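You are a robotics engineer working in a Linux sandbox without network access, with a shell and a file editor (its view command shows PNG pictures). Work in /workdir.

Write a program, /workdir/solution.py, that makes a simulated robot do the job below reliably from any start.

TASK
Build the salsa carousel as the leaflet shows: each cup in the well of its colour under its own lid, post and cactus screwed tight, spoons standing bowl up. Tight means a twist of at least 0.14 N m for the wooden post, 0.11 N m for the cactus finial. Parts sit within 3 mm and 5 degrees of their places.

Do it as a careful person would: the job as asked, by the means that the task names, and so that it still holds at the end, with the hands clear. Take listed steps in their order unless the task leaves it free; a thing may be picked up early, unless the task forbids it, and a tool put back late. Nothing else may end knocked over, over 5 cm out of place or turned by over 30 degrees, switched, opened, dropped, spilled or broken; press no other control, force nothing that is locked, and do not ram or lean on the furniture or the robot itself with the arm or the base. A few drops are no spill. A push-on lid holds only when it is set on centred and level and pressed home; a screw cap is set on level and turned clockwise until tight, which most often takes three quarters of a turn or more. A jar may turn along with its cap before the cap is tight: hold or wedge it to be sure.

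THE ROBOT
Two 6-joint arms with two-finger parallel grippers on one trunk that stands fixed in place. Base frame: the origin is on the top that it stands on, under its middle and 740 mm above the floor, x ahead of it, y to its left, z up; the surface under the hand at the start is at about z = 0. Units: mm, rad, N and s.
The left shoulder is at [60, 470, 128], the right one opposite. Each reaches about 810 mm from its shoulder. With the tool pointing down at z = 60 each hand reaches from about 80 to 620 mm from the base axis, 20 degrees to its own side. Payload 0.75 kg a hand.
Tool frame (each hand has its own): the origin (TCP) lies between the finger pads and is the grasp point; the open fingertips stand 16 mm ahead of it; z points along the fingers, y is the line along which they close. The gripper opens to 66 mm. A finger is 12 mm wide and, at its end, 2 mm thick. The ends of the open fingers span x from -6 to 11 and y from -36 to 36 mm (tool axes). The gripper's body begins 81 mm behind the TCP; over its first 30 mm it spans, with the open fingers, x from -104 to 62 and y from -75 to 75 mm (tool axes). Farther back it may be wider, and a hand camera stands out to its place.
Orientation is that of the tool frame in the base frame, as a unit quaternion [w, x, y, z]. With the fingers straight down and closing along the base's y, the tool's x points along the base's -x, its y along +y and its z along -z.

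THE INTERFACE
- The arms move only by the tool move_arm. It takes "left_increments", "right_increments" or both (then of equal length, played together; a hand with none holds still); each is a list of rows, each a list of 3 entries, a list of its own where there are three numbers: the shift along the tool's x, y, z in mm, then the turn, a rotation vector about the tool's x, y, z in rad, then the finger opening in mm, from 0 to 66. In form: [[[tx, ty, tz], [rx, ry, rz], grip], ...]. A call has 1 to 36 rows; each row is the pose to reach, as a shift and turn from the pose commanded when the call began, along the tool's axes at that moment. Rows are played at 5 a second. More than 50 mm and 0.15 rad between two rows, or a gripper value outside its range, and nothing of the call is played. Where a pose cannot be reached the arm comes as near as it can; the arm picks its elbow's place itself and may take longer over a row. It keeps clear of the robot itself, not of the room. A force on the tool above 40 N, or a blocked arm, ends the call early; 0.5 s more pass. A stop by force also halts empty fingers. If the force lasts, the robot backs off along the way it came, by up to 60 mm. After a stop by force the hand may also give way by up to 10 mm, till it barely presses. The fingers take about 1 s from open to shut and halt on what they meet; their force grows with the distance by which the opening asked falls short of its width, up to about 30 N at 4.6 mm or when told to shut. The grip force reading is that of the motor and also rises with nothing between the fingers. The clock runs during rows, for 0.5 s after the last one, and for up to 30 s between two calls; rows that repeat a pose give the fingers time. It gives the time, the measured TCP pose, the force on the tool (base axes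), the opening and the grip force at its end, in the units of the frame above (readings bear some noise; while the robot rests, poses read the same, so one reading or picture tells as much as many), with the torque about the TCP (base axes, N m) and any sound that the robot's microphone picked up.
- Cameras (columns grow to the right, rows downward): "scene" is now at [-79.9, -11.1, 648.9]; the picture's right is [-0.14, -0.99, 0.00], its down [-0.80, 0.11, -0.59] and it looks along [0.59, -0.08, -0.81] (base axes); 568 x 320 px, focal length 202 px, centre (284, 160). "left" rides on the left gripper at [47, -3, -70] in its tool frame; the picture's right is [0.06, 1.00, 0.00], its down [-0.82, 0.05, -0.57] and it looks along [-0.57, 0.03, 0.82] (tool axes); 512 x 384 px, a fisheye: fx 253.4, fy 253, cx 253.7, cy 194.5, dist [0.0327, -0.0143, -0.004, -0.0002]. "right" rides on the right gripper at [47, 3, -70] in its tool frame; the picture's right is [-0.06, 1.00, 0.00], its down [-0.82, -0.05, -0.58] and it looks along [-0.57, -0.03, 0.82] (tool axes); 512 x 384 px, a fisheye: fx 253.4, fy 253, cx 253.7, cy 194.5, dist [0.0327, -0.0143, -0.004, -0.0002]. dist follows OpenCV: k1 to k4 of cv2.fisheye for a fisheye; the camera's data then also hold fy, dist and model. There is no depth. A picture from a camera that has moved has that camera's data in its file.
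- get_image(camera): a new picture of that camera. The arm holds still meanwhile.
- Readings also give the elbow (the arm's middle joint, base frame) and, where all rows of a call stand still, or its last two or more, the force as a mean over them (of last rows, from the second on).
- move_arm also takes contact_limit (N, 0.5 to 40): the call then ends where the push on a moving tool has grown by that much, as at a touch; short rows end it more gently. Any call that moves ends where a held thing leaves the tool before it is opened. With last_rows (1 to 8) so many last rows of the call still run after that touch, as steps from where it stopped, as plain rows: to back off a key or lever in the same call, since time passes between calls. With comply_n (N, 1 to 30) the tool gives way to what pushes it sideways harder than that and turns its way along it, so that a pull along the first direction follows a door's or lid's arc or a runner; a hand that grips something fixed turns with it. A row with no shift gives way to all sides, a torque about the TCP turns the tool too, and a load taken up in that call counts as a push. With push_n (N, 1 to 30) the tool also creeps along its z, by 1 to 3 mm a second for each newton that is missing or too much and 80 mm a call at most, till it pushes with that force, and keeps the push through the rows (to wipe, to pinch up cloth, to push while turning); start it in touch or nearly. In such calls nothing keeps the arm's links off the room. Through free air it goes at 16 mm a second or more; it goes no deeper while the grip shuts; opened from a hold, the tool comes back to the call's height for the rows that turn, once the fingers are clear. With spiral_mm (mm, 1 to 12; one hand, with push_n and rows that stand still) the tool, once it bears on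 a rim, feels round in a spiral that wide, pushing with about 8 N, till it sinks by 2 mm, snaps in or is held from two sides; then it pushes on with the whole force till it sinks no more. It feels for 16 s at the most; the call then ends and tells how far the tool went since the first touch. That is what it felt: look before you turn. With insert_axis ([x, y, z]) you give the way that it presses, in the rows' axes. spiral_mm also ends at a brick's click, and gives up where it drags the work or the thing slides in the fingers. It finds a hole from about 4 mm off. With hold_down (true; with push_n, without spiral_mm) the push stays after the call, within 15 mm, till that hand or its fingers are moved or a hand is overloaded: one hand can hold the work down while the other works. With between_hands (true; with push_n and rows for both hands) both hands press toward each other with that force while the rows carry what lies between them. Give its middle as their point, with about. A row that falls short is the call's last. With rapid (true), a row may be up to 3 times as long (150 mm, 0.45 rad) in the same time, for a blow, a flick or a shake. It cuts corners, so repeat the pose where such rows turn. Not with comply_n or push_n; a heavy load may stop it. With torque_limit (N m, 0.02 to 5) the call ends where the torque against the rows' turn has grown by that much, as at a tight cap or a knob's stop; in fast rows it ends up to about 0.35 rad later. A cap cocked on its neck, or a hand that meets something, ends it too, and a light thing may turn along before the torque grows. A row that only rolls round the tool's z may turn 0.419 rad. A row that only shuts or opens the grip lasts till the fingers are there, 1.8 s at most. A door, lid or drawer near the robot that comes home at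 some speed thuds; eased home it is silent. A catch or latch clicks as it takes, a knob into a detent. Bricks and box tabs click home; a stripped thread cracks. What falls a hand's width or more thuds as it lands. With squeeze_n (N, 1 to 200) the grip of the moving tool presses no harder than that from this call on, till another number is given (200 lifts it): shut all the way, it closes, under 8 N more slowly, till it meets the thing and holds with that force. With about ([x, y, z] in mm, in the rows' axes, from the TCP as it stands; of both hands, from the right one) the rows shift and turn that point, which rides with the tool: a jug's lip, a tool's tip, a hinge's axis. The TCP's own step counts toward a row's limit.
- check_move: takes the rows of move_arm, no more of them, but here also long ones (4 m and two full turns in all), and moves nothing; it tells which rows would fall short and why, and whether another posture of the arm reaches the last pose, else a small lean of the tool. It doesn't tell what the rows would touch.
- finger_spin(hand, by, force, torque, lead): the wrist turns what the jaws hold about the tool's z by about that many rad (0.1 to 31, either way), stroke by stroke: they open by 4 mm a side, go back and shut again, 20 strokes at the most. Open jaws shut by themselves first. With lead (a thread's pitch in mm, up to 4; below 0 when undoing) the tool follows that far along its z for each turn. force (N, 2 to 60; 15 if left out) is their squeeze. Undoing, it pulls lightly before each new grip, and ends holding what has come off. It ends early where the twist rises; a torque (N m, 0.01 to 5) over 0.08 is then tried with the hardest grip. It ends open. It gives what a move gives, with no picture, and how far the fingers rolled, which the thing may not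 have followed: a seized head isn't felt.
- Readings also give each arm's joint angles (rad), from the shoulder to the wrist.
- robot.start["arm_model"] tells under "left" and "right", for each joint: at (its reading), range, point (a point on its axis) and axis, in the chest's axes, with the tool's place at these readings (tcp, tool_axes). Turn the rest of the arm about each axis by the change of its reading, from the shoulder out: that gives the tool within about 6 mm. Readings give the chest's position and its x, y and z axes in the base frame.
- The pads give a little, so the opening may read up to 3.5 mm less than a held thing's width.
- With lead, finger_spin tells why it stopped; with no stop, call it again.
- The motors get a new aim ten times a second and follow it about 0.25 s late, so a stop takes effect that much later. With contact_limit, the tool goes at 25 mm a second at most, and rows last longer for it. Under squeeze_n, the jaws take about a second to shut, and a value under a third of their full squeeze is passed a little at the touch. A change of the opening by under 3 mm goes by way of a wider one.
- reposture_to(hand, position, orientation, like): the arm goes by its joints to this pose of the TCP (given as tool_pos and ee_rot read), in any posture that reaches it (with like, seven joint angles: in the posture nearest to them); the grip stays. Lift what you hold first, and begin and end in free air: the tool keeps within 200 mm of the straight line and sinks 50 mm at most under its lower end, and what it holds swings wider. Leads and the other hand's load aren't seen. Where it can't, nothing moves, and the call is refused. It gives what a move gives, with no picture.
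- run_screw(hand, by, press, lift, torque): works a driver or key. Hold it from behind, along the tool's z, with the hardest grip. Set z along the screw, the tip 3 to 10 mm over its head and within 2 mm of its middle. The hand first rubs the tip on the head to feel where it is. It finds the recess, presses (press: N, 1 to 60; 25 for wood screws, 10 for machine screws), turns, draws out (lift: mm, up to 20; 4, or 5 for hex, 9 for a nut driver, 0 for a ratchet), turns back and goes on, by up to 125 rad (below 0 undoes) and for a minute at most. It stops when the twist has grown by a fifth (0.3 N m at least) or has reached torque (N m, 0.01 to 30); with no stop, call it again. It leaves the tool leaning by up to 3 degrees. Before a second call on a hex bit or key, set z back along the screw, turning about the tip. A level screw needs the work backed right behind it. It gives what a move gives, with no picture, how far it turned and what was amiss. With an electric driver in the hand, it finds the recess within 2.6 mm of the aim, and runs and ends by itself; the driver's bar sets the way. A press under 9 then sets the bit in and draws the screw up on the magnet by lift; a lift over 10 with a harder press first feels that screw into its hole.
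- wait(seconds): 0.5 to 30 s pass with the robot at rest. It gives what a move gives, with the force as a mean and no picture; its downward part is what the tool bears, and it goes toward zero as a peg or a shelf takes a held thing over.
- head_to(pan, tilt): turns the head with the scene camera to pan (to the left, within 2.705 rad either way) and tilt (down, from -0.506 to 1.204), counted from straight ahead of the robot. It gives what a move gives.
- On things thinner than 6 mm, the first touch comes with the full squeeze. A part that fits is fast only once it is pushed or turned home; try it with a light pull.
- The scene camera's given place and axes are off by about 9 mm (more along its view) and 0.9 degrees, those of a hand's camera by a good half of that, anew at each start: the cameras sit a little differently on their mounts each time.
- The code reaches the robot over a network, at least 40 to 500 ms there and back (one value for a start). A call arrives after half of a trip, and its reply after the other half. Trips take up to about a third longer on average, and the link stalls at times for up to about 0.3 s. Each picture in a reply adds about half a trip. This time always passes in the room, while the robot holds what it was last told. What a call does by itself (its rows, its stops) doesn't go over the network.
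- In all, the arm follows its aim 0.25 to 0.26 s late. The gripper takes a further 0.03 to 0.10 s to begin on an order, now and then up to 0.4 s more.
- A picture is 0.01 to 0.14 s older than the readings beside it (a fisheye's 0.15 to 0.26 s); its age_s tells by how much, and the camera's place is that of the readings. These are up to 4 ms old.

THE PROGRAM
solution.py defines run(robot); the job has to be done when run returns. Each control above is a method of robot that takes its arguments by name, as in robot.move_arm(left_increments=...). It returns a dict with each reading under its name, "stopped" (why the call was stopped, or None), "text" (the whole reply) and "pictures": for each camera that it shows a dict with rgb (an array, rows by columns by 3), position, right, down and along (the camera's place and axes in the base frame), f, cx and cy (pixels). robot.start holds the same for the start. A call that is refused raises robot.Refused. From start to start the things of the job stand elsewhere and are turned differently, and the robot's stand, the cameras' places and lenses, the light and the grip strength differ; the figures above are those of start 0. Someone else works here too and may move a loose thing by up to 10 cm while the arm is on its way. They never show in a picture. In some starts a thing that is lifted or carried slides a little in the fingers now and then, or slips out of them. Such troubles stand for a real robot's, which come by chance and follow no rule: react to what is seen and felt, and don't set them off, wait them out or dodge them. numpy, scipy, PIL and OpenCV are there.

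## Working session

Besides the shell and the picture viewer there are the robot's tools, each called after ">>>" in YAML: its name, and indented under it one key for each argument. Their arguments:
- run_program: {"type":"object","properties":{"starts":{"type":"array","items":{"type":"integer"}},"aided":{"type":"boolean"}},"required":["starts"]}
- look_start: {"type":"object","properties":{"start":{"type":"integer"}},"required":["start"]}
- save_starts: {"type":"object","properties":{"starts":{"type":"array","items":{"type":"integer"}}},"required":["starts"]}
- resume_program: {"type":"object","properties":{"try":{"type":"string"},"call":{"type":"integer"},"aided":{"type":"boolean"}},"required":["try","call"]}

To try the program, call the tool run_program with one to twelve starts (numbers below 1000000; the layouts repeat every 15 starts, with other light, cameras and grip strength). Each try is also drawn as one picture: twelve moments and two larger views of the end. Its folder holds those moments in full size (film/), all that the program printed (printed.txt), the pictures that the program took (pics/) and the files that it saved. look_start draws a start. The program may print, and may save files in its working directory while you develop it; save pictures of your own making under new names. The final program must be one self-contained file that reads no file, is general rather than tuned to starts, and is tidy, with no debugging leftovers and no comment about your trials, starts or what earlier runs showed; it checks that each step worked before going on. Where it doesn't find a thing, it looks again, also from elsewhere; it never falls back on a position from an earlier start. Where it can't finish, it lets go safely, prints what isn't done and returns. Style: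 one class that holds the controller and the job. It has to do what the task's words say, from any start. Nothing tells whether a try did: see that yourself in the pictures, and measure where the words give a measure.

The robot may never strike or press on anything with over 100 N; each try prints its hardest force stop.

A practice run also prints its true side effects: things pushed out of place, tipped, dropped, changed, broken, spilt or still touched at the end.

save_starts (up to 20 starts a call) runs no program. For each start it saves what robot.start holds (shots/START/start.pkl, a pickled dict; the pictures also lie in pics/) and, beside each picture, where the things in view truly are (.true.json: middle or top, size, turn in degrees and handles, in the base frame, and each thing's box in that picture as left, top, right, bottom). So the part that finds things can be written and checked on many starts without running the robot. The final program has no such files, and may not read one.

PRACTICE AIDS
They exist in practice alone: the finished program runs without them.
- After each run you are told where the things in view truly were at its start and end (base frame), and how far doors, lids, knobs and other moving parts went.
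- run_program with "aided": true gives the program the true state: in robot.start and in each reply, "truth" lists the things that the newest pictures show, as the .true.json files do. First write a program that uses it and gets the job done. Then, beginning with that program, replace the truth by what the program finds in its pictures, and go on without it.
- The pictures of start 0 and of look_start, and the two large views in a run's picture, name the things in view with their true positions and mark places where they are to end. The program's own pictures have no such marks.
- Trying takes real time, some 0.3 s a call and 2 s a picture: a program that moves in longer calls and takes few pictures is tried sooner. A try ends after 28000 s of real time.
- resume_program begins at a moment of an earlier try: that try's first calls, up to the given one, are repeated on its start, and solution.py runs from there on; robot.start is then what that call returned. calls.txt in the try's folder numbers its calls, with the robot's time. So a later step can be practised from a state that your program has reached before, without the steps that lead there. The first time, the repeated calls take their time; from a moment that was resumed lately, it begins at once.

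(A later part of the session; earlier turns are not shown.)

```bash
cd /workdir/dev; cat p5_est.py
```

```text
class CarouselBuilder:
    """Keeps one joint estimate of arms, cameras and things, and builds the carousel by it.

    The estimate is a tree of nodes with a common covariance. A node's parent is the table (None),
    the arm that carries it or the thing that it sits on.
    """

    def __init__(self, robot):
        self.robot, self.nodes, self.covariance = robot, [], np.zeros((0, 0))
        self.neck = self.add_node("neck", None, np.eye(4), np.zeros(6))
        self.head = self.add_node("scene", self.neck, np.eye(4), [6, 6, 9, 0.01, 0.01, 0.01])
        self.arms = [self.add_arm(name, robot.start) for name in ("left", "right")]
        self.things = {details["name"]: self.add_thing(details) for details in inventory()}
        self.spoons = [thing for thing in self.things.values() if thing.body is SPOON]
        self.dice, self.setbacks, self.unchecked = np.random.default_rng(0), 0, False
        self.read(robot.start)

    # ----- The estimate

    def add_node(self, name, parent, relative, sigma, chain=None, **details):
        first = len(self.covariance)
        self.covariance = block_diag(self.covariance, np.diag(np.square(sigma)))
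        self.nodes.append(SimpleNamespace(name=name, parent=parent, relative=relative, chain=chain,
                                          slots=slice(first, len(self.covariance)), **details))
        return self.nodes[-1]

    def add_arm(self, name, start):
        model = start["arm_model"][name]
        chain, joints = make_chain(model, np.array(start["chest position"])), np.array(model["at"])[JOINTS]
        arm = self.add_node(name, None, forward(chain, joints)[0], ERROR_SIGMA, chain, error=NO_ERROR.copy(),
                            joints=joints, command=joints, expected=joints, sense=np.zeros(6), opening=MAX_OPENING,
                            held=None, family=None, grasp=None, view=None, jacobian=None)
        arm.mount = inverse(arm.relative) @ make_view(start["pictures"][name]).pose
        arm.camera = self.add_node(name, arm, arm.mount, [5, 5, 5, 0.008, 0.008, 0.008])
        return arm

    def add_thing(self, details):
        thing = self.add_node(parent=None, relative=np.eye(4), sigma=np.zeros(6), found=False, confirmed=False, seen=None,
                              seat=None, tight=False, astray=False, refuted=[], origin=None, goal=None, **details)
        thing.marker = thing
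        return thing

    def place(self, node):
        return np.eye(4) if node is None else self.place(node.parent) @ node.relative

    def lineage(self, node):
        return [] if node is None else [node, *self.lineage(node.parent)]

    def sensitivity(self, node, other):
        """How errors in the estimate move a node against another, as a twist about the first."""
        about, jacobian = self.place(node)[:3, 3], np.zeros((6, len(self.covariance)))
        for sign, link in [(1, link) for link in self.lineage(node)] + [(-1, link) for link in self.lineage(other)]:
            where = self.place(link)
            if link.chain and link.jacobian is None:
                link.jacobian = error_jacobian(link.chain, link.joints, link.error)
            own = link.jacobian if link.chain else np.kron(np.eye(2), where[:3, :3])
            jacobian[:, link.slots] += sign * np.vstack([own[:3] - skew(about - where[:3, 3]) @ own[3:], own[3:]])
        return jacobian

    def spread(self, node, other):
        jacobian = self.sensitivity(node, other)
        return jacobian @ self.covariance @ jacobian.T

    def tie(self, node, other, measured, information, pull=0):
        """Iterated Kalman update by a measured pose of one node in the frame of another."""
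        total = np.zeros(len(self.covariance))
        for _ in range(2):
            jacobian = self.sensitivity(node, other)
            miss = twist_between(self.place(node), self.place(other) @ measured) + jacobian @ total
            cross = self.covariance @ jacobian.T
            gain = cross @ np.linalg.inv(np.eye(6) + information @ jacobian @ cross)
            step = gain @ (information @ miss + pull) - total
            total += step
            for each in self.nodes:
                if each.chain:
                    each.error = each.error + step[each.slots]
                    each.relative = forward(each.chain, each.joints, each.error)[0]
                    each.jacobian = each.jacobian if abs(step[each.slots][OFFSETS]).max() < 0.003 else None
                else:
                    each.relative = each.relative @ pose(step[each.slots][:3], turn(step[each.slots][3:]))
        self.covariance -= gain @ information @ cross.T
        self.covariance = (self.covariance + self.covariance.T) / 2

    def attach(self, node, parent):
        where, change = self.place(node), np.eye(len(self.covariance))
        change[node.slots] = np.kron(np.eye(2), where[:3, :3].T) @ self.sensitivity(node, parent)
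        node.parent, node.relative = parent, inverse(self.place(parent)) @ where
        self.covariance = change @ self.covariance @ change.T

    def loosen(self, node, sigma, frame=None):
        """Allows for a movement of the node by about this twist, in a frame's axes or else the base's."""
        if node.chain:
            slots, effect = slice(node.slots.start + DRIFT.start, node.slots.stop), np.eye(6)
        else:
            frame = inverse(self.place(node)) @ (pose(self.place(node)[:3, 3]) if frame is None else frame)
            slots, effect = node.slots, np.kron(np.eye(2), frame[:3, :3])
            effect[:3, 3:] = skew(frame[:3, 3]) @ frame[:3, :3]
        self.covariance[slots, slots] += effect @ np.diag(np.square(sigma)) @ effect.T

    def put(self, thing, parent, relative, sigma):
        """Forgets all that was known about where a thing is."""
        self.covariance[thing.slots], self.covariance[:, thing.slots] = 0, 0
        thing.parent, thing.relative, thing.found, thing.confirmed = parent, relative, True, False
        self.loosen(thing, sigma)

    def set_joints(self, arm, joints):
        """The arm's small, unmodelled error fades and builds up anew as it moves."""
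        moved = twist_between(arm.relative, forward(arm.chain, joints, arm.error)[0])
        kept = np.exp(-np.linalg.norm(moved * [1, 1, 1, 150, 150, 150]) / 150)
        drift = slice(arm.slots.start + DRIFT.start, arm.slots.stop)
        arm.error[DRIFT] *= kept
        self.covariance[drift] *= kept
        self.covariance[:, drift] *= kept
        self.loosen(arm, DRIFT_SIGMA * np.sqrt(1 - kept ** 2))
        arm.joints, arm.relative = joints, forward(arm.chain, joints, arm.error)[0]
        arm.jacobian = arm.jacobian if kept > 0.98 else None

    def read(self, reply):
        for arm in self.arms:
            rotation = Rotation.from_quat(np.roll(reply[f"{arm.name}_ee_rot"], -1)).as_matrix()
            self.set_joints(arm, refine_joints(arm.chain, np.array(reply[f"{arm.name}_joint angles"])[JOINTS],
                                               pose(reply[f"{arm.name}_tool_pos"], rotation), 0.00035, 0.001))
            arm.width = reply[f"{arm.name}_gripper_width"]
        return reply

    def scene(self, but=()):
        return [(thing.body, self.place(thing)) for thing in self.things.values() if thing.found and thing not in but]

    def limbs(self, arm):
        points = forward(arm.chain, arm.joints, arm.error)[1]
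        return [(HAND, arm.relative), *[(LINK, pose(points[a], align(UP, unit(points[b] - points[a]))))
                                        for a, b in ((1, 2), (2, 4))]]

    def stands(self):
        return [(MAST, np.eye(4)), *[(ARM_BASE, pose(arm.chain.points[0] * [1, 1, 0])) for arm in self.arms]]

    # ----- Looking

    def photograph(self, arm=None):
        """A picture by an arm's camera, or by the head's, with the robot left out of it."""
        camera = arm.camera if arm else self.head
        view = make_view(self.robot.get_image(camera=camera.name)["pictures"][camera.name])
        if arm:
            self.set_joints(arm, refine_joints(arm.chain, arm.joints, view.pose @ inverse(arm.mount), 0.003, 0.0002))
        else:
            self.neck.relative = view.pose
        view.camera, view.pose = camera, self.place(camera)
        for hull in FINGER_HULLS if arm else ():
            for finger in on_fingers(hull, arm.width):
                blind_out(view, apply(arm.relative, finger), 3)
        for body, where in self.stands() + [limb for other in self.arms if other is not arm for limb in self.limbs(other)]:
            for piece in body.pieces:
                blind_out(view, apply(where, rim_points(piece)), 1)
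        develop(view)
        return view

    def fit_fingers(self, arm):
        view = make_view(self.robot.get_image(camera=arm.name)["pictures"][arm.name])
        develop(view)
        view.pose = self.place(arm.camera)
        spread = self.spread(arm, arm.camera) + np.diag([0.3] * 3 + [0.002] * 3) ** 2
        fits = [fit_pose(view, lambda where: finger_edges(view, where, arm.width), arm.relative @ pose(guess), spread,
                         coarse) for guess in product([0], (-6, 0, 6), (-10, 0, 10)) for coarse in ((7,), (18, 12, 7))]
        return max(fits, key=lambda fit: fit.share)

    def calibrate_camera(self, arm):
        """Finds how the camera sits on the hand, once the fingers' outline agrees at two openings."""
        mounts = []
        for number, opening in enumerate((66, 36, 52, 28, 60, 42, 66, 32)):
            if number > 2:
                self.travel(arm, self.parking(arm) + [0, 0, 0, 0, 0.4, (number - 5) * 0.9])
            self.play(arm, [], opening, rests=4)
            fit = self.fit_fingers(arm)
            if fit.share > 0.5:
                mounts.append(inverse(fit.pose) @ self.place(arm.camera))
                if any(np.linalg.norm((mount - mounts[-1])[:3, 3]) < 1 for mount in mounts[:-1]):
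                    self.accept(arm, arm.camera, fit, np.diag([0.15] * 3 + [0.002] * 3) ** 2)
                    return
        raise RuntimeError(f"the {arm.name} camera does not make out the fingers")

    def accept(self, node, camera, fit, floor):
        """Takes a fitted pose into the estimate, trusting it no further than the shapes are true."""
        damping = np.linalg.inv(np.eye(6) + fit.information @ floor)
        information, pull = damping @ fit.information, damping @ fit.pull
        measured, miss = inverse(self.place(camera)) @ fit.pose, twist_between(self.place(node), fit.pose)
        surprise = miss @ np.linalg.solve(np.eye(6) + information @ self.spread(node, camera), information @ miss)
        if surprise > 25 and not node.chain:
            resting = node.parent is None and self.place(node)[2, 2] > 0.99
            self.loosen(node, abs(miss) * ([1, 1, 0, 0, 0, 1] if resting else 1))
            if camera.parent.chain and node.parent is not camera.parent:
                self.loosen(camera.parent, 2 * DRIFT_SIGMA)
        self.tie(node, camera, measured, information, pull)
        return surprise

    def masked(self, view, thing):
        """The view without the other things. One that has gone astray may show in front of them by its colour."""
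        view, colour = copy(view), thing.marker.colour
        showing, alike = (likeness(view.tint, colour) > 0.45) & thing.astray, likeness(TINTS, colour) > 0.45
        for other in self.things.values():
            if other.found and thing not in self.lineage(other):
                for piece in other.body.pieces:
                    distinct = other.name != "leaflet" and not alike[piece.material].any()
                    blind_out(view, apply(self.place(other), rim_points(piece)), 0, showing & distinct)
        return view

    def observe(self, view, thing, doubts=(1.0,)):
        """Measures a thing where it should be, give or take the doubts in mm. None if it is not in view."""
        view.pose, where = self.place(view.camera), self.place(thing)
        sight = apply(where, thing.body.middle) - view.pose[:3, 3]
        pixel, along = np.linalg.norm(sight) / view.focal[0], np.outer(unit(sight), unit(sight))
        if visible(view, project(view, apply(where, thing.body.points))).mean() < 0.2:
            return None
        others, fit = self.scene(but=[thing]), None
        for doubt in doubts:
            spread = self.spread(thing, view.camera) + np.diag(np.repeat([doubt, 0.02 * doubt], 3)) ** 2
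            blur = np.sqrt(np.linalg.eigvalsh((np.eye(3) - along) @ spread[:3, :3] @ (np.eye(3) - along))[-1])
            guesses = [(where, spread)]
            if blur > 4 * pixel and unit(sight)[2] < -0.4 and thing.parent is None:
                score, shift = match_template(self.masked(view, thing), self.with_riders(thing, where), 3 * blur)
                known = block_diag((4 * pixel) ** 2 * (np.eye(3) + 15 * along), np.eye(3))
                if score > 0.3:
                    guesses.insert(0, (pose(shift) @ where, np.linalg.inv(np.linalg.inv(spread) + np.linalg.inv(known))))
            for guess, body in product(guesses, (thing.body, *thing.other_looks)):
                if fit is None or fit.share < 0.78:
                    trial = fit_pose(view, lambda at: body_edges(view, body, at, others), *guess)
                    fit = trial if fit is None or trial.share > fit.share + 0.08 else fit
            if fit.share > 0.78:
                break
        if fit.information is None:
            return None
        if fit.share < (0.42 if thing.astray and thing.parent is None else 0.5):
            return False
        coarseness = 0.25 * pixel / thing.body.bound
        self.accept(thing, view.camera, fit, block_diag(
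            (0.1 + 0.3 * pixel) ** 2 * np.eye(3) + (coarseness + 0.003) ** 2 * sight @ sight * along,
            (coarseness + 0.004) ** 2 * np.eye(3)))
        thing.confirmed |= view.camera is not self.head
        return True

    def with_riders(self, thing, where):
        """The thing at this pose, with all that sits on it."""
        change = where @ inverse(self.place(thing))
        return [(thing.body, where)] + [(other.body, change @ self.place(other)) for other in self.things.values()
                                        if thing in self.lineage(other.parent)]

    def look(self, arm, *wanted):
        """Measures all that is near a hand's camera. Tells whether the wanted things are where they should be."""
        view = self.photograph(arm)
        sizes = {name: thing.body.bound / np.linalg.norm(apply(self.place(thing), thing.body.middle) - view.pose[:3, 3])
                 for name, thing in self.things.items() if thing.found and name != "leaflet"}
        for name in sorted(sizes, key=sizes.get, reverse=True):
            thing = self.things[name]
            near = np.linalg.norm(self.place(thing)[:3, 3] - view.pose[:3, 3]) < (300 if thing.confirmed else 400)
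            thing.seen = self.observe(view, thing, (1, 5)) if thing in wanted else self.observe(view, thing) if near else None
        arm.view = view
        return all(thing.seen for thing in wanted)

    def search(self, view, thing, least=0.5):
        """Looks for a thing all over the table. One that has gone astray may lie, or rest on others."""
        view, solids = self.masked(view, thing), make_solids([*self.scene([thing]), *self.stands()])
        marker, options = thing.marker, stances(thing, thing.astray or thing.twist > 0)
        best, middle = (least, None), apply(inverse(self.place(thing)) @ self.place(marker), marker.body.middle)
        for spot in colour_spots(view, marker.colour, min(thing.body.bound, 60), min(middle[2], 100), 5 + 15 // len(options)):
            for stance, height in product(options, (0, 35, 70) if thing.astray and thing.grips else (0,)):
                centre = at_height(view, project(view, spot), min(apply(stance, middle)[2], 100) + height)
                if height and distances(solids, np.array([[*centre[:2], height]]))[0] > 20:
                    continue
                where, shift = pose((*(centre - apply(stance, middle))[:2], height)) @ stance, None
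                for reach in (0.8 * thing.body.bound, 40):
                    if shift is None or np.linalg.norm(shift) > 40:
                        score, shift = match_template(view, self.with_riders(thing, where), reach)
                        where = pose(shift) @ where
                score -= 0.3 * any(strides(where, each, np.repeat([20, 0.4], 3)) < 1 for each in thing.refuted)
                score -= 0.04 * (lean_of(stance) > 1) + height / 1000 + 0.07 * np.sqrt(off_table(view, apply(where, middle)))
                if score > best[0]:
                    best = score, where
        if best[1] is None:
            return False
        where = pose(match_template(view, self.with_riders(thing, best[1]), 10)[1]) @ best[1]
        if thing.astray and thing.grips and distances(solids, apply(where, thing.body.points)).min() < 8:
            sigma = [20, 20, 12, 0.3, 0.3, 0.3]
        elif lean_of(where) > 1:
            sigma = [20, 20, 3, 0.25, 0.25, 0.3]
        else:
            sigma = [20, 20, 0.1, 0.001, 0.001, 0.2 if len(marker.yaws) > 1 else 0.01]
        self.put(thing, None, where, sigma)
        return True

    def survey(self):
        """Finds the things with the head's camera, from several angles if need be."""
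        for spoon, hole in zip(self.spoons, RACK_HOLES):
            self.put(spoon, self.things["rack"], hole, [0.5, 0.5, 0.5, 0.03, 0.03, 0.1])
            spoon.found = False
        for pan, tilt in HEAD_ANGLES:
            missing = [thing for thing in self.things.values() if not thing.found and thing not in self.spoons]
            if not missing:
                break
            self.read(self.robot.head_to(pan=pan, tilt=tilt))
            view = self.photograph()
            for least, thing in product((0.75, 0.5, 0.35), missing):
                if not thing.found and self.search(view, thing, 0.4 if thing.name == "leaflet" else least):
                    self.observe(view, thing, [0])
                for spoon in self.spoons:
                    spoon.found = self.things["rack"].found
```

```bash
cd /workdir/dev; cat p6_move.py
```

```text
    # ----- Moving

    def play(self, arm, path, opening=None, rests=1, free=True, **options):
        """Leads the arm through these joint readings, commanding ahead by what friction holds back.

        After a free move, what the arm falls short by counts as its sag. Otherwise it stays as a push.
        """
        arm.opening = arm.opening if opening is None else min(opening, MAX_OPENING)
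        commands = [arm.command]
        for joints in path:
            change = (joints - arm.expected) * (abs(joints - arm.expected) > 0.0004)
            sense = np.where(change, np.sign(change), arm.sense)
            start, end = commands[-1], commands[-1] + change + (sense - arm.sense) * friction_lag(joints)
            count = int(strides(forward(arm.chain, start)[0], forward(arm.chain, end)[0]) / 1.12) + 1
            commands += list(np.linspace(start, end, count + 1)[1:])
            arm.expected, arm.sense = arm.expected + change, sense
        commands = commands[1:] + commands[-1:] * rests
        while commands:
            origin, rows = inverse(forward(arm.chain, arm.command)[0]), []
            while commands and len(rows) < 36 and (not rows or np.linalg.norm(rows[-1][1]) < 2.8):
                arm.command = commands.pop(0)
                step = origin @ forward(arm.chain, arm.command)[0]
                rows.append([step[:3, 3].tolist(), turn_vector(step[:3, :3]).tolist(), float(arm.opening)])
            reply = self.read(self.robot.move_arm(**{f"{arm.name}_increments": rows}, **options))
            behind = strides(*[forward(arm.chain, joints)[0] for joints in (arm.command, arm.joints)])
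            if reply["stopped"] or "out of reach" in reply["text"] or behind > 1.3:
                arm.command, arm.expected, arm.sense = arm.joints, arm.joints, np.zeros(6)
                if options or not path:
                    return reply
                raise RuntimeError(f"the {arm.name} arm was stopped: {reply['stopped'] or 'it fell short'}")
        if free:
            arm.expected = arm.joints
        return reply

    def joint_path(self, arm, corners):
        path = []
        for start, end in zip(corners, corners[1:]):
            tools = [forward(arm.chain, joints)[0] for joints in np.linspace(start, end, 7)]
            length = 6 * max(strides(a, b) for a, b in zip(tools, tools[1:]))
            path += [start + part * (end - start) for part in eased(length)] if length > 1e-6 else []
        return path

    def joints_for(self, arm, tool):
        joints = solve_joints(arm.chain, tool, arm.error)
        if joints is None:
            raise RuntimeError(f"a pose is beyond the {arm.name} arm")
        return joints

    def aimed(self, arm):
        """Where the tool would be if it bore on nothing."""
        return forward(arm.chain, arm.expected, arm.error)[0]

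    def slide(self, arm, *targets, step=12.0, **options):
        """Moves the tool along straight lines, by step mm a row."""
        corners = [self.aimed(arm), *targets]
        return self.play(arm, [self.joints_for(arm, twisted(start, part * twist_between(start, end)))
                               for start, end in zip(corners, targets)
                               for part in eased(max(strides(start, end, np.repeat([step, 0.1], 3)), 0.01))], **options)

    def orbit(self, arm, centre, degrees, step, **options):
        """Swings the tool round an upright axis, by step degrees a row, as far as it reaches."""
        postures = [solve_joints(arm.chain, spin(part * degrees, centre) @ self.aimed(arm), arm.error, 1)
                    for part in eased(abs(degrees) / step)]
        return self.play(arm, list(takewhile(lambda joints: joints is not None, postures)), **options)

    def home_in(self, arm, target, tolerance, depth_tolerance):
        """Comes slowly down to the target. Friction holds the joints alike each time, so a second go corrects the first."""
        for _ in range(3):
            miss = twist_between(arm.relative, target)
            if np.linalg.norm(np.r_[miss[:2], 40 * miss[3:]]) < tolerance and abs(miss[2]) < depth_tolerance:
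                return
            self.slide(arm, *([pose(6 * UP) @ target] if miss[2] > -5 else []), target, step=3.5)

    def relax(self, arm):
        """Takes back any push on what the hand bears on, so that it stays put when it lets go."""
        sense, arm.sense = arm.sense, np.sign(arm.joints - arm.expected)
        self.play(arm, [(arm.expected + arm.joints) / 2, arm.joints])
        arm.sense = sense

    # ----- Finding room

    def fixtures(self):
        return self.stands() + [(SHOULDER_ROOM, pose(arm.chain.points[0] * [1, 1, 0])) for arm in self.arms]

    def obstacles(self, arm, but=()):
        return [*self.scene(but), *self.fixtures(), *[limb for other in self.arms if other is not arm
                                                      for limb in self.limbs(other)]]

    def clearance(self, arm, joints, balls, solids):
        tool, points, _ = forward(arm.chain, joints, arm.error)
        forearm = points[2] + np.linspace(0.4, 1, 5)[:, None] * (points[4] - points[2])
        return (distances(solids, np.vstack([apply(tool, balls[:, :3]), forearm])) - np.r_[balls[:, 3], [35] * 5]).min()

    def retreats(self, arm, joints):
        """Postures higher up and drawn in toward the shoulder, each with the length of the way there."""
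        tool, points, _ = forward(arm.chain, joints, arm.error)
        inward = unit((points[0] - points[4]) * [1, 1, 0])
        yield 0, joints
        for height in (20, 45, 75, 115, 165, 230):
            postures = [(height + pull, solve_joints(arm.chain, pose(height * UP + pull * inward) @ tool, arm.error, 0))
                        for pull in (0, 20, 45, 80, 120) if pull < 2 * height]
            yield from [each for each in postures if each[1] is not None][::3]
            backward = solve_joints(arm.chain, tool @ pose(-height * UP), arm.error, 0)
            if backward is not None and tool[2, 2] > -0.97:
                yield height + 15, backward

    def travel(self, arm, joints, opening=None):
        """Takes the arm, and what it holds, to a posture by the lowest way that is clear.

        Long ways pass above the height of loose things, which may have been moved.
        """
        balls = hand_balls(max(arm.width, opening or 0))
        if arm.held:
            balls = np.vstack([balls, np.pad(apply(arm.held.relative, arm.held.body.points), ((0, 0), (0, 1)))])
        far = np.linalg.norm((forward(arm.chain, joints, arm.error)[0] - arm.relative)[:2, 3]) > 70
        around, aloft = (make_solids([*self.obstacles(arm, [arm.held]), (TABLE, pose(floor * UP))])
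                         for floor in (0, far * (26 if arm.held else 66)))

        def room(start, end, solids, enough):
            least = np.inf
            for posture in [start, *self.joint_path(arm, [start, (start + end) / 2, end]), end]:
                least = min(least, self.clearance(arm, posture, balls, solids))
                if least < enough:
                    break
            return least

        ends = []
        for end in (arm.joints, joints):
            tightest = min(self.clearance(arm, end, balls, around) - 1.5, 6)
            ends.append([each for each in self.retreats(arm, end) if room(end, each[1], around, tightest) >= tightest])
        best = 1, None
        for (_, first), (_, second) in sorted(product(*ends), key=lambda pair: pair[0][0] + pair[1][0]):
            least = room(first, second, aloft, best[0] + 1)
            if least >= best[0] + 1:
                best = least, [first, second]
            if least >= TRAVEL_ROOM:
                break
        if best[1] is None:
            raise RuntimeError(f"the {arm.name} arm finds no clear way")
        self.play(arm, self.joint_path(arm, [arm.expected, *best[1], joints]), opening, rests=2)

    def parking(self, arm):
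        return self.joints_for(arm, pose((330, arm.chain.points[0][1], 250), DOWN))

    def park(self, but=None):
        for arm in self.arms:
            if arm is not but and abs(self.parking(arm) - arm.joints).max() > 0.15:
                self.travel(arm, self.parking(arm))

    def touching(self, thing, where):
        points = apply(where, thing.body.points)
        return [other for other in self.things.values() if other.found and other is not thing
                and distances(make_solids([(other.body, self.place(other))]), points).min() < 2]

    def surroundings(self, near, without=()):
        """The solids that the fingers may come right up to, and those that the hand should keep away from."""
        return (make_solids([(TABLE, np.eye(4)), *[(thing.body, self.place(thing)) for thing in near]]),
                make_solids([*self.scene([*near, *without]), *self.fixtures()]))

    def posture_cost(self, arm, tools, opening, close, apart, slack=0):
        """How awkward the worst of these tool poses is; infinite unless all of them are in reach and clear."""
        postures, balls = [], hand_balls(opening)
        if (apply(tools[0], balls[:, :3])[:, 2] - balls[:, 3]).min() + slack < 0:
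            return np.inf
        for tool in tools:
            postures.append(solve_joints(arm.chain, tool, arm.error, slack))
            if postures[-1] is None or abs(postures[-1] - postures[-2:][0]).max() > 0.9:
                return np.inf
        cost = 0.0
        for joints in postures:
            room = self.clearance(arm, joints, balls, apart) + slack
            if room < 2.5 or self.clearance(arm, joints, balls, close) + slack < 0.3:
                return np.inf
            strain = max(0.65 - joints[2], joints[2] - 2.35, 0)
            cost = max(cost, 12 / room + 8 * strain + 0.3 * abs(joints[5]) + 0.5 * abs(joints[3]))
        return cost

    def hover(self, point, distance, aslant=False):
        """Aims a hand at a point from about this far, or further. Gives the arm, or None."""
        best, solids = (np.inf, None, None), self.surroundings([])
        for arm, tilt, further in product(self.arms, (0, 20, -20, 40, -40, 55)[aslant:], (0, 50, 110)):
            cost = np.linalg.norm(arm.chain.points[0] - point) / 200 + abs(tilt) / 20 + further / 50
            for azimuth in ROUND[::2] if cost < best[0] else ():
                tool = pose(point) @ grasp_pose(grip(0, 0, (), pad=(distance + further) * UP), azimuth, tilt)
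                total = cost + self.posture_cost(arm, [tool], MAX_OPENING, *solids) + self.dice.uniform(0, 3 * aslant)
                if total < best[0] and tool[2, 3] > 100:
                    best = total, arm, tool
        _, arm, tool = best
        if arm:
            self.park(but=arm)
            self.travel(arm, self.joints_for(arm, tool), MAX_OPENING)
        return arm
```

```bash
cd /workdir/dev; sed -n 1,300p p7_job.py
```

```text
    # ----- Knowing where things are

    def middle(self, thing):
        return apply(self.place(thing), thing.body.middle)

    def lose(self, thing):
        if not thing.marker.confirmed:
            thing.refuted.append(self.place(thing))
        thing.found = thing.marker.confirmed = False
        thing.seat, thing.astray = None, True

    def spot(self, arm, thing):
        """Looks for a thing at its known place and, if it is gone, wherever else the hand's camera sees.

        If what carries it does not show either, it is that which has been moved.
        """
        if self.look(arm, thing.marker) or thing.marker.seen is None:
            return bool(thing.marker.seen)
        root = self.lineage(thing)[-1]
        lost = root if thing in (root, root.marker) or self.observe(arm.view, root.marker, [5]) is False else thing
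        self.lose(lost)
        if self.search(arm.view, lost) and not self.observe(arm.view, lost.marker):
            self.lose(lost)
        return lost.found

    def visit(self, thing):
        """Has a close look at a thing, and more if it is hidden or turns out to be elsewhere."""
        for attempt in range(4):
            point = self.middle(thing)
            arm = self.hover(point, 150, attempt > 0)
            if arm is None:
                break
            if self.spot(arm, thing) and np.linalg.norm(self.middle(thing) - point) < 20 + 30 * (not thing.astray):
                return True
            if not all(link.found for link in self.lineage(thing)):
                return False
        self.lose(thing)
        return False

    def search_views(self, last):
        """Pictures of the table: by hand where a thing was last, by the head, and by hand all over."""
        grid = sorted((np.array([x, y, 0]) for x in (120, 300, 480) for y in range(-500, 501, 200)),
                      key=lambda point: np.linalg.norm(point - last))
        for number, point in enumerate([last * [1, 1, 0], *grid]):
            arm = self.hover(point, 210)
            if arm:
                yield self.photograph(arm)
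            for pan, tilt in HEAD_ANGLES if number == 0 else ():
                self.park()
                self.read(self.robot.head_to(pan=pan, tilt=tilt))
                yield self.photograph()

    def tour(self):
        """Has a close look at every thing that is not known for sure, which also teaches how the arms err."""
        for thing in self.things.values():
            if thing.found and not thing.marker.confirmed and thing.name != "leaflet" and (thing.astray or not thing.parent):
                self.visit(thing)
        for thing in self.things.values():
            if not thing.found and not any(self.search(view, thing, 0.35) and self.visit(thing)
                                           for view in self.search_views(self.middle(thing))):
                thing.refuted.clear()
                raise RuntimeError(f"the {thing.name} cannot be found")

    def inspect(self):
        """Makes sure that the loose things on the turntable still sit in their places."""
        loose = [thing for thing in self.things.values() if thing.seat is not None and thing.host not in ("foot", "post")]
        left = [thing for thing in loose if not any(other.parent is thing for other in loose)]
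        while left:
            thing = left.pop()
            if self.visit(thing) and not self.sits(thing, thing.seat):
                thing.seat = None
            left = [other for other in left if not (other.seen and self.sits(other, other.seat))]
        self.unchecked = False

    # ----- Choosing grasps

    def best_grasp(self, thing, families, sequel, lift=30):
        """The arm and grasp that take a thing most easily, counting the cost of the sequel. None if none does."""
        where, best, options = self.place(thing), SimpleNamespace(cost=np.inf), []
        solids = self.surroundings(self.lineage(thing) + self.touching(thing, where))
        for family in families:
            for tilt, azimuth in product(family.tilts, family.azimuths):
                grasp = grasp_pose(family, azimuth, tilt)
                slant = lean_of(where @ grasp @ pose(rotation=DOWN))
                cost = max(slant, min(abs(tilt), 90)) / 15 + 10 * abs((where @ grasp)[2, 1])
                options += [(cost + self.dice.uniform(0, 1.5 * self.setbacks), arm, family, grasp)
                            for arm in self.arms if slant < 100]
        for cost, arm, family, grasp in sorted(options, key=lambda option: option[0]):
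            if cost + 0.5 >= best.cost:
                break
            cost += self.posture_cost(arm, approach(where @ grasp, family.way, lift), family.opening, *solids)
            if cost < best.cost:
                cost += sequel(arm, family, grasp)
            if cost < best.cost:
                best = SimpleNamespace(cost=cost, arm=arm, family=family, grasp=grasp, thing=thing)
        return best if best.cost < np.inf else None

    def seating(self, thing, host, seat, slack=0):
        """A function that tells, for a grasp, the cost and the best spin of the thing in this seat."""
        goals = {degrees: self.place(host) @ spin(degrees, apply(seat, thing.body.middle * UP)) @ seat
                 for degrees in (thing.spins if host else ROUND)}
        solids = self.surroundings(self.lineage(host) + self.touching(thing, goals[0]), [thing])
        entry, known = thing.entry if host else 0, {}

        def judge(arm, family, grasp):
            costs = []
            for degrees, goal in goals.items():
                tool = goal @ grasp
                key = arm.name, family.width, *(tool.round(2) + 0).flat
                if key not in known:
                    known[key] = self.posture_cost(arm, approach(tool, family.way, entry + 22), family.width + 10,
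                                                   *solids, slack)
                costs.append((known[key], degrees))
            return min(costs)

        return judge

    def plan_transfer(self, thing, host, seat, families=()):
        judge = self.seating(thing, host, seat)
        return self.best_grasp(thing, families or thing.grips, lambda *grasp: judge(*grasp)[0])

    def plan_sweep(self, thing, families, motions):
        """Plans a grasp with which the thing, and all on it, can be taken through these motions."""
        moving = [other for other in self.things.values() if thing in self.lineage(other)]
        solids = self.surroundings([], moving + self.lineage(thing))

        def sequel(arm, family, grasp):
            tools = [motion @ self.place(thing) @ grasp for motion in (np.eye(4), *motions)]
            return self.posture_cost(arm, tools[:-1] + approach(tools[-1], family.way), family.opening, *solids)

        return self.best_grasp(thing, families, sequel, 0)

    # ----- Taking hold and letting go

    def reach_for(self, plan):
        """Brings the open fingers round a thing, looking on the way."""
        arm, thing, way = plan.arm, plan.thing, plan.family.way
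        self.park(but=arm)
        planned = self.place(thing) @ plan.grasp
        self.travel(arm, self.joints_for(arm, planned @ pose(way[0])), plan.family.opening)
        for number in range(5):
            if not self.spot(arm, thing) or strides(planned, self.place(thing) @ plan.grasp, np.repeat([15, 0.3], 3)) > 1:
                raise RuntimeError(f"the {thing.name} is not where it was")
            target, arm.family = self.place(thing) @ plan.grasp, plan.family
            if number == 0:
                self.slide(arm, target @ pose(way[1]))
            elif strides(arm.relative, target, np.repeat([1.2 + 0.3 * number, 0.035], 3)) < 1:
                return
            else:
                self.home_in(arm, target, 1.1, 1.1)
        if strides(arm.relative, target, np.repeat([3, 0.06], 3)) > 1:
            raise RuntimeError(f"the fingers do not get round the {thing.name}")

    def close_on(self, plan):
        self.play(plan.arm, [], 0, rests=2)
        if not -7 < plan.arm.width - plan.family.width < 2.5:
            self.loosen(plan.thing, 5 * ON_TABLE)
            raise RuntimeError(f"the fingers did not close on the {plan.thing.name}")

    def pick(self, plan):
        arm, thing = plan.arm, plan.thing
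        self.reach_for(plan)
        self.close_on(plan)
        thing.origin, thing.goal, thing.seat = (thing.parent, thing.relative), None, None
        thing.astray, thing.refuted = False, []
        self.attach(thing, arm)
        arm.held, arm.grasp = thing, plan.grasp
        self.loosen(thing, [1, 1, 0.5, 0.02, 0.03, 0.02], arm.relative @ pose(PAD))
        self.slide(arm, pose(30 * UP) @ arm.relative, step=6)
        self.loosen(arm, [0.3, 0.3, 1, 0.003, 0.003, 0.001])
        if not self.check_hold(arm):
            raise RuntimeError(f"the {thing.name} is not in the hand as it should be")

    def check_hold(self, arm, *others):
        """Measures how the thing lies in the hand. It may have slid or swung between the pads."""
        self.loosen(arm.held, [0.8, 0.2, 0.8, 0.008, 0.03, 0.008], arm.relative @ pose(PAD))
        self.look(arm, arm.held, *others)
        if not self.holds(arm):
            raise RuntimeError(f"the {arm.held.name} has slipped out of the fingers")
        return arm.held.seen

    def holds(self, arm):
        return arm.width > arm.family.width - 8

    def withdraw(self, arm):
        """Opens the fingers and takes them out the way they came."""
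        family, arm.family = arm.family, None
        self.play(arm, [], max(family.width + 10, min(arm.opening, family.opening)), rests=3)
        self.slide(arm, *[arm.relative @ pose(step) for step in family.way[::-1]])

    def let_go(self, arm, host):
        thing = arm.held
        self.relax(arm)
        self.attach(thing, host)
        self.loosen(thing, [1, 1, 2.5, 0.02, 0.02, 0.02])
        arm.held = None
        self.withdraw(arm)

    # ----- Setting things in their places

    def over(self, arm, host, seat, height):
        """The tool pose that holds its thing this high above a seat."""
        return pose(height * UP) @ self.place(host) @ seat @ inverse(arm.held.relative)

    def offset(self, thing, host, seat):
        """Where a thing is against a seat, and the angle by which it leans."""
        where, goal = self.place(thing), self.place(host) @ seat
        return (where - goal)[:3, 3], np.arccos(min(where[:3, 2] @ goal[:3, 2], 1))

    def lower(self, arm, host, seat):
        """Lowers the held thing toward a seat till it bears on something. Gives the height left."""
        height = self.offset(arm.held, host, seat)[0][2]
        while True:
            height = max(height - 10, -3)
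            self.slide(arm, self.over(arm, host, seat, height), step=3, free=False)
            left = self.offset(arm.held, host, seat)[0][2]
            if left - height > 4.5 or height == -3:
                return left

    def insert(self, arm, host, seat):
        """Lines the held thing up over a seat and lowers it in; if it catches, lines it up anew."""
        thing, entry = arm.held, arm.held.entry if host else 0
        cost, degrees = self.seating(thing, host, seat, 2)(arm, arm.family, inverse(thing.relative))
        if cost == np.inf:
            raise RuntimeError(f"the {thing.name} has swung too far in the hand")
        seat = spin(degrees, apply(seat, thing.body.middle * UP)) @ seat
        thing.goal, marker = (host, seat), [] if host is None else [self.lineage(host)[-1].marker]
        self.travel(arm, self.joints_for(arm, self.over(arm, host, seat, entry + 22)))
        for _ in range(3):
            self.check_hold(arm, *marker)
            if marker and marker[0].seen is False and thing.name != "turntable":
                self.lose(self.lineage(host)[-1])
                raise RuntimeError(f"the {marker[0].name} is not where it was")
            self.slide(arm, self.over(arm, host, seat, entry + 12), step=4)
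            self.check_hold(arm)
            self.home_in(arm, self.over(arm, host, seat, entry + 3), 0.8, 2)
            if self.lower(arm, host, seat) < 2.5 + 8 * (thing.twist > 0):
                return
            self.slide(arm, self.over(arm, host, seat, entry + 22), step=6)
        raise RuntimeError(f"the {thing.name} does not go into its place")

    def sits(self, thing, seat):
        shift, lean = self.offset(thing, self.things[thing.host], seat)
        return np.hypot(*shift[:2]) < 2.7 and -3 < shift[2] < 2.5 + 8 * (thing.twist > 0) and lean < 0.075

    def confirm(self, arm, thing, seat):
        self.loosen(self.things["foot"], 0.7 * ON_TABLE)
        self.loosen(self.things["turntable"], [0, 0, 0, 0, 0, 0.015])
        if not self.spot(arm, thing) or not self.sits(thing, seat):
            raise RuntimeError(f"the {thing.name} does not sit in its place")
        self.settle(thing, seat)

    def settle(self, thing, seat):
        """Takes into the estimate that a seat holds its thing centred and upright."""
        self.attach(thing, self.things[thing.host])
        thing.seat, thing.astray = seat, False
        upright = pose(seat[:3, 3], align(thing.relative[:3, 2], UP) @ thing.relative[:3, :3])
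        lateral = 1.5 if thing.host.endswith(("cup", "turntable")) else 0.4
        self.tie(thing, self.things[thing.host], upright,
                 np.diag([1 / lateral, 1 / lateral, 0 if thing.twist else 1 / 0.3, 1 / 0.01, 1 / 0.01, 0]) ** 2)
        if thing.name == "turntable":
            thing.parent.marker = thing

    def put_back(self, arm):
        """Sets the held thing down where it was taken from."""
        host, relative = arm.held.origin
        seat = pose(relative[:3, 3], (relative @ arm.grasp @ arm.held.relative)[:3, :3])
        self.travel(arm, self.joints_for(arm, self.over(arm, host, seat, 36)))
        self.home_in(arm, self.over(arm, host, seat, 27), 0.8, 2)
        self.lower(arm, host, seat)
        self.let_go(arm, host)

    def free_spots(self, thing, for_both):
        """Roomy spots on the table: within easy reach of both arms, or else a short way from the thing."""
        foot = self.place(self.things["foot"])
        solids = make_solids([*self.scene([thing]), *self.stands(), (self.things["turntable"].body, foot)])
        spots = np.array(list(product(range(140, 441, 20), range(-440, 441, 20), [8])), float)
        stretch = np.array([np.linalg.norm(spots - arm.chain.points[0], axis=1) for arm in self.arms])
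        way = np.linalg.norm(spots - self.middle(thing), axis=1)
        strain = abs(stretch - 380).max(0) / 24 if for_both else abs(way - 220) / 40
        room = distances(solids, spots)
        merit = np.where(room > 38, np.minimum(room, thing.body.bound + 30) - strain, -np.inf)
        while merit.max() > -np.inf:
            spot = spots[merit.argmax()]
            merit[np.linalg.norm(spots - spot, axis=1) < 60] = -np.inf
            yield spot * [1, 1, 0]

    def grips_for_table(self, thing):
        return thing.righting_grips if thing.righting_grips and lean_of(self.place(thing)) > 60 else thing.grips

    def set_aside(self, thing, goal=None):
        """Puts a thing on a free spot, as upright as can be; if upright, then so that it can be taken on to a goal."""
        kept, where, families = (thing.parent, thing.relative), self.place(thing), self.grips_for_table(thing)
        if self.best_grasp(thing, families, lambda *_: 0) is None:
            return False
        now, twirl = lean_of(where), np.arctan2(*where[2, :2]) * (np.hypot(*where[2, :2]) > 0.2)
        leans = [lean for lean in thing.leans if lean < max(now, thing.leans[0]) + 10]
        leans += [now] * int(now > leans[-1] + 10)
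        for lean, spot in product(leans, islice(self.free_spots(thing, bool(goal)), 8)):
```

```bash
cd /workdir/dev; sed -n 301,600p p7_job.py
```

```text
            seat = pose(spot) @ grounded(thing.body, turn([np.radians(lean), 0, 0]) @ turn_z(twirl))
            plan = self.plan_transfer(thing, None, seat, families) if now - lean < 125 else None
            if plan and goal and lean == 0:
                thing.parent, thing.relative = None, seat
                plan = self.plan_transfer(thing, *goal) and plan
                thing.parent, thing.relative = kept
            if plan:
                self.pick(plan)
                self.insert(plan.arm, None, seat)
                self.let_go(plan.arm, None)
                if 0 < lean < 60:
                    self.put(thing, None, pose(spot), [15, 15, 0.1, 0.001, 0.001, 0.01])
                self.spot(plan.arm, thing)
                return True
        return False

    def make_room(self, thing):
        """Sets aside a loose neighbour that hinders the hand in taking a thing. Tells whether there was one."""
        def cost():
            plan = self.best_grasp(thing, self.grips_for_table(thing), lambda *_: 0)
            return plan.cost if plan else np.inf

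        gaps = {name: np.linalg.norm(self.middle(other) - self.middle(thing)) for name, other in self.things.items()
                if other.grips and other.parent is None and other is not thing}
        for other in [self.things[name] for name in sorted(gaps, key=gaps.get) if gaps[name] < 170]:
            before, other.found = cost(), False
            after, other.found = cost(), True
            if after <= before - 2.5 and self.set_aside(other):
                return True
        return False

    # ----- Moving the carousel

    def clear_site(self, where):
        """Sets aside whatever lies where the turntable will stand over the foot."""
        for thing in self.things.values():
            if thing.grips and thing.parent is None and thing.name != "turntable":
                gap = np.linalg.norm((apply(self.place(thing), thing.body.points) - where[:3, 3])[:, :2], axis=1).min()
                if gap < 109 and not self.set_aside(thing):
                    raise RuntimeError(f"the {thing.name} cannot be taken out of the way")

    def choose_site(self):
        """Slides the foot if it stands too far off for an upright hand, or leaves no room for the turntable."""
        foot = self.things["foot"]
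        fixed = make_solids([*self.scene([thing for thing in self.things.values() if thing.grips or thing is foot]),
                             *self.stands()])
        rim = apply(self.place(foot), self.things["turntable"].body.points)

        def flaw(shift):
            reach = min(np.linalg.norm((self.place(foot)[:3, 3] + shift - arm.chain.points[0])[:2]) for arm in self.arms)
            return max(reach - SCREW_REACH, 1 - distances(fixed, rim + shift).min())

        if flaw(0) < 0:
            return
        shift = min(np.array(list(product(range(-120, 121, 8), range(-120, 121, 8), [0])), float),
                    key=lambda each: max(flaw(each), -10) + np.linalg.norm(each) / 20)
        self.clear_site(pose(shift) @ self.place(foot))
        plan = self.plan_sweep(foot, DRAG_GRIPS, [pose(shift)])
        if plan is None:
            raise RuntimeError("no grasp slides the foot nearer")
        self.reach_for(plan)
        self.close_on(plan)
        self.attach(foot, plan.arm)
        try:
            self.slide(plan.arm, pose(shift) @ plan.arm.relative, step=3, free=False)
            self.relax(plan.arm)
        finally:
            self.put(foot, None, pose(self.place(foot)[:3, 3] * [1, 1, 0]), [3, 3, 0.1, 0.001, 0.001, 0.01])
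        self.withdraw(plan.arm)
        self.spot(plan.arm, foot)

    def bearing(self, thing, seat):
        """By how many degrees the turntable must turn for a seat to face the arm nearest to a thing."""
        if thing.host in ("foot", "post"):
            return 0.0
        centre = self.place(self.things["turntable"])[:3, 3]
        shoulder = min((arm.chain.points[0] for arm in self.arms), key=lambda point: np.linalg.norm(point - self.middle(thing)))
        outward = (self.place(self.things[thing.host]) @ seat)[:3, 3] - centre
        return np.degrees(wrap(heading(shoulder - centre) - heading(outward)))

    def crank(self, degrees):
        """Turns the turntable by up to this much, with a socket between the loosely shut fingers."""
        table = self.things["turntable"]
        centre = self.place(table)[:3, 3]
        for stroke in np.sign(degrees) * np.unique(np.minimum(abs(degrees), (25, 45, 70, 100)))[::-1]:
            plan = self.plan_sweep(table, CRANK_GRIPS, [spin(part * stroke, centre) for part in (0.25, 0.5, 0.75, 1)])
            if plan and (plan.cost < 9 or abs(stroke) <= 25):
                break
        else:
            raise RuntimeError("no grasp turns the turntable")
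        self.reach_for(plan)
        self.play(plan.arm, [], plan.family.width + 2.5, rests=2)
        centre, before = self.place(table)[:3, 3], plan.arm.relative
        try:
            self.orbit(plan.arm, centre, stroke, 4, rests=3)
        finally:
            turned = heading(apply(plan.arm.relative, PAD) - centre) - heading(apply(before, PAD) - centre)
            table.relative = table.relative @ spin(np.degrees(turned))
            self.loosen(table, [0.3, 0.3, 0, 0.002, 0.002, 0.03])
        self.withdraw(plan.arm)
        self.spot(plan.arm, table)

    # ----- The job

    def seat_for(self, thing):
        taken = [other.seat for other in self.things.values() if other.host == thing.host and other is not thing]
        return min((seat for seat in thing.seats if not any(seat is other for other in taken)),
                   key=lambda seat: (not self.sits(thing, seat), abs(self.bearing(thing, seat))))

    def fit(self, thing):
        """Takes a thing to its place, first turning the turntable, changing the grasp or making room if need be."""
        host, seat = self.things[thing.host], self.seat_for(thing)
        for attempt in range(9):
            if self.sits(thing, seat) and self.visit(thing) and self.sits(thing, seat):
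                return self.settle(thing, seat)
            self.tour()
            lean = lean_of(self.place(thing))
            plan = self.plan_transfer(thing, host, seat) if lean < 120 else None
            cost = plan.cost if plan else np.inf
            awkward = cost > 5.5 + abs(thing.grips[0].tilts[0]) / 15
            aboard = any(other.seat is not None for other in self.touching(thing, self.place(thing)))
            if awkward and lean < 120 and not aboard and abs(self.bearing(thing, seat)) > 20:
                self.crank(self.bearing(thing, seat))
            elif awkward and self.make_room(thing):
                continue
            elif (plan is None or (cost > 11 and lean > 60 and attempt < 4)) and self.set_aside(thing, (host, seat)):
                continue
            elif plan is None:
                break
            else:
                self.pick(plan)
                self.insert(plan.arm, host, seat)
                self.let_go(plan.arm, host)
                return self.confirm(plan.arm, thing, seat)
        raise RuntimeError(f"no grasp takes the {thing.name} to its place")

    def roll(self, arm, degrees, step, **options):
        """Rolls the wrist alone, clockwise as seen from above."""
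        change = np.radians(degrees) * np.eye(6)[5] * np.sign(arm.chain.axes[5, 2])
        return self.play(arm, [arm.expected + part * change for part in eased(abs(degrees) / step + 0.01)], **options)

    def stroke(self, arm, degrees, twist):
        """Turns what is gripped clockwise by up to this much. Tells whether it resisted with more than the twist."""
        torque = f"{arm.name}_wrist_torque"
        for _ in range(2):
            reply = self.roll(arm, degrees / 2, 6, free=False, torque_limit=twist)
            if reply["stopped"] or reply[torque][2] > twist + 0.03:
                readings = [0.0, 0.0]
                while len(readings) < 18 and (len(readings) < 7 or np.mean(readings[-3:]) > twist):
                    readings.append(self.roll(arm, 1, 1, free=False)[torque][2])
                    if np.mean(readings[-3:]) > twist + 1.5 * WRIST_FRICTION:
                        return True
                return np.mean(readings[-8:]) > twist + WRIST_FRICTION
        return False

    def square_up(self, plan, start):
        """Rolls the open fingers back for a stroke and centres them on the thing. Gives the degrees of roll left."""
        arm, thing = plan.arm, plan.thing
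        back = np.degrees((arm.joints[5] - start) * np.sign(arm.chain.axes[5, 2]))
        askew = np.degrees(heading((inverse(self.place(thing)) @ arm.relative)[:3, 0]))
        ahead = (askew + back + 8) % 180 - 8 if len(thing.yaws) > 1 else 0
        self.roll(arm, ahead - back, 20)
        local = (inverse(self.place(thing)) @ arm.relative)[:3, :3]
        self.home_in(arm, self.place(thing) @ pose(plan.grasp[:3, 3], align(local[:, 2], -UP) @ local), 1.7, 2.2)
        return 180 - ahead

    def tighten(self, thing):
        """Screws a thing down, half a turn a stroke, till it resists with more than its twist."""
        centre, host = self.place(thing)[:3, 3], self.things[thing.host]
        plan = self.plan_sweep(thing, thing.screw_grips, [spin(-degrees, centre) for degrees in range(30, 181, 30)])
        if plan is None:
            raise RuntimeError(f"no grasp turns the {thing.name}")
        self.reach_for(plan)
        arm, start = plan.arm, plan.arm.joints[5]
        for _ in range(18):
            degrees = self.square_up(plan, start)
            self.close_on(plan)
            before = arm.joints[5]
            resists = self.stroke(arm, degrees, thing.twist)
            jammed = resists and self.offset(thing, host, thing.seat)[0][2] > 4.5
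            if jammed:
                self.roll(arm, -np.degrees(abs(arm.joints[5] - start)), 6)
            self.relax(arm)
            thing.relative = thing.relative @ spin(np.degrees((before - arm.joints[5]) * np.sign(arm.chain.axes[5, 2])))
            self.loosen(thing, [0.1, 0.1, 0.7, 0.003, 0.003, 0.06 + 0.1 * resists])
            self.loosen(self.things["foot"], 0.3 * ON_TABLE)
            self.play(arm, [], plan.family.opening, rests=4)
            self.look(arm, thing)
            self.settle(thing, thing.seat)
            if resists and not jammed:
                thing.tight = True
                return self.withdraw(arm)
        raise RuntimeError(f"the {thing.name} does not get tight")

    def note_fall(self, arm):
        """A thing that fell right over its old or its new place is looked for there first."""
        thing, arm.held, self.unchecked = arm.held, None, True
        self.attach(thing, None)
        self.lose(thing)
        for host, seat in filter(None, (thing.origin, thing.goal)):
            if np.hypot(*self.offset(thing, host, seat)[0][:2]) < 10:
                self.put(thing, host, seat, [4, 4, 2, 0.08, 0.08, 0.2])

    def recover(self):
        """Puts back whatever is held and takes the hands out of the way."""
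        for arm in self.arms:
            if arm.held:
                self.play(arm, [], rests=6)
                if self.holds(arm):
                    self.put_back(arm)
                else:
                    self.note_fall(arm)
            if arm.family:
                self.withdraw(arm)

    def persist(self, step):
        """Carries out a step, setting things right and trying again after each setback. Tells whether it worked."""
        for self.setbacks in range(9):
            try:
                self.recover()
                step()
                return True
            except (RuntimeError, ValueError, cv2.error, self.robot.Refused) as trouble:
                print(f"Setback: {trouble}.")
        return False

    def undone(self):
        return [thing for stage in STAGES for thing in self.things.values()
                if thing.name.endswith(stage) and (thing.seat is None or (thing.twist and not thing.tight))]

    def advance(self):
        """Does one of the things that are left to do, in the leaflet's order."""
        self.tour()
        if self.unchecked:
            self.inspect()
            self.tour()
        if not self.undone():
            return
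        stage = self.undone()[0].name.split()[-1]
        thing = min((each for each in self.undone() if each.name.endswith(stage)),
                    key=lambda each: (not each.astray, abs(self.bearing(each, self.seat_for(each)))))
        if stage in ("ring", "turntable"):
            self.choose_site()
        if stage == "turntable":
            self.clear_site(self.place(self.things["foot"]))
        if thing.seat is None:
            self.fit(thing)
        if thing.twist:
            self.tighten(thing)
        self.unchecked = not self.undone()

    def prepare(self):
        for arm in self.arms:
            self.calibrate_camera(arm)
            self.travel(arm, self.parking(arm), MAX_OPENING)
        self.survey()

    def build(self):
        going = self.persist(self.prepare)
        for _ in range(2 * len(self.things)):
            going = going and (self.undone() or self.unchecked) and self.persist(self.advance)
        if not self.persist(self.park):
            for arm in self.arms:
                self.play(arm, [], MAX_OPENING, rests=6)
        left = ", ".join(thing.name for thing in self.undone())
        print(f"Not done: {left}." if left else "The carousel is built.")


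def run(robot):
    CarouselBuilder(robot).build()
```

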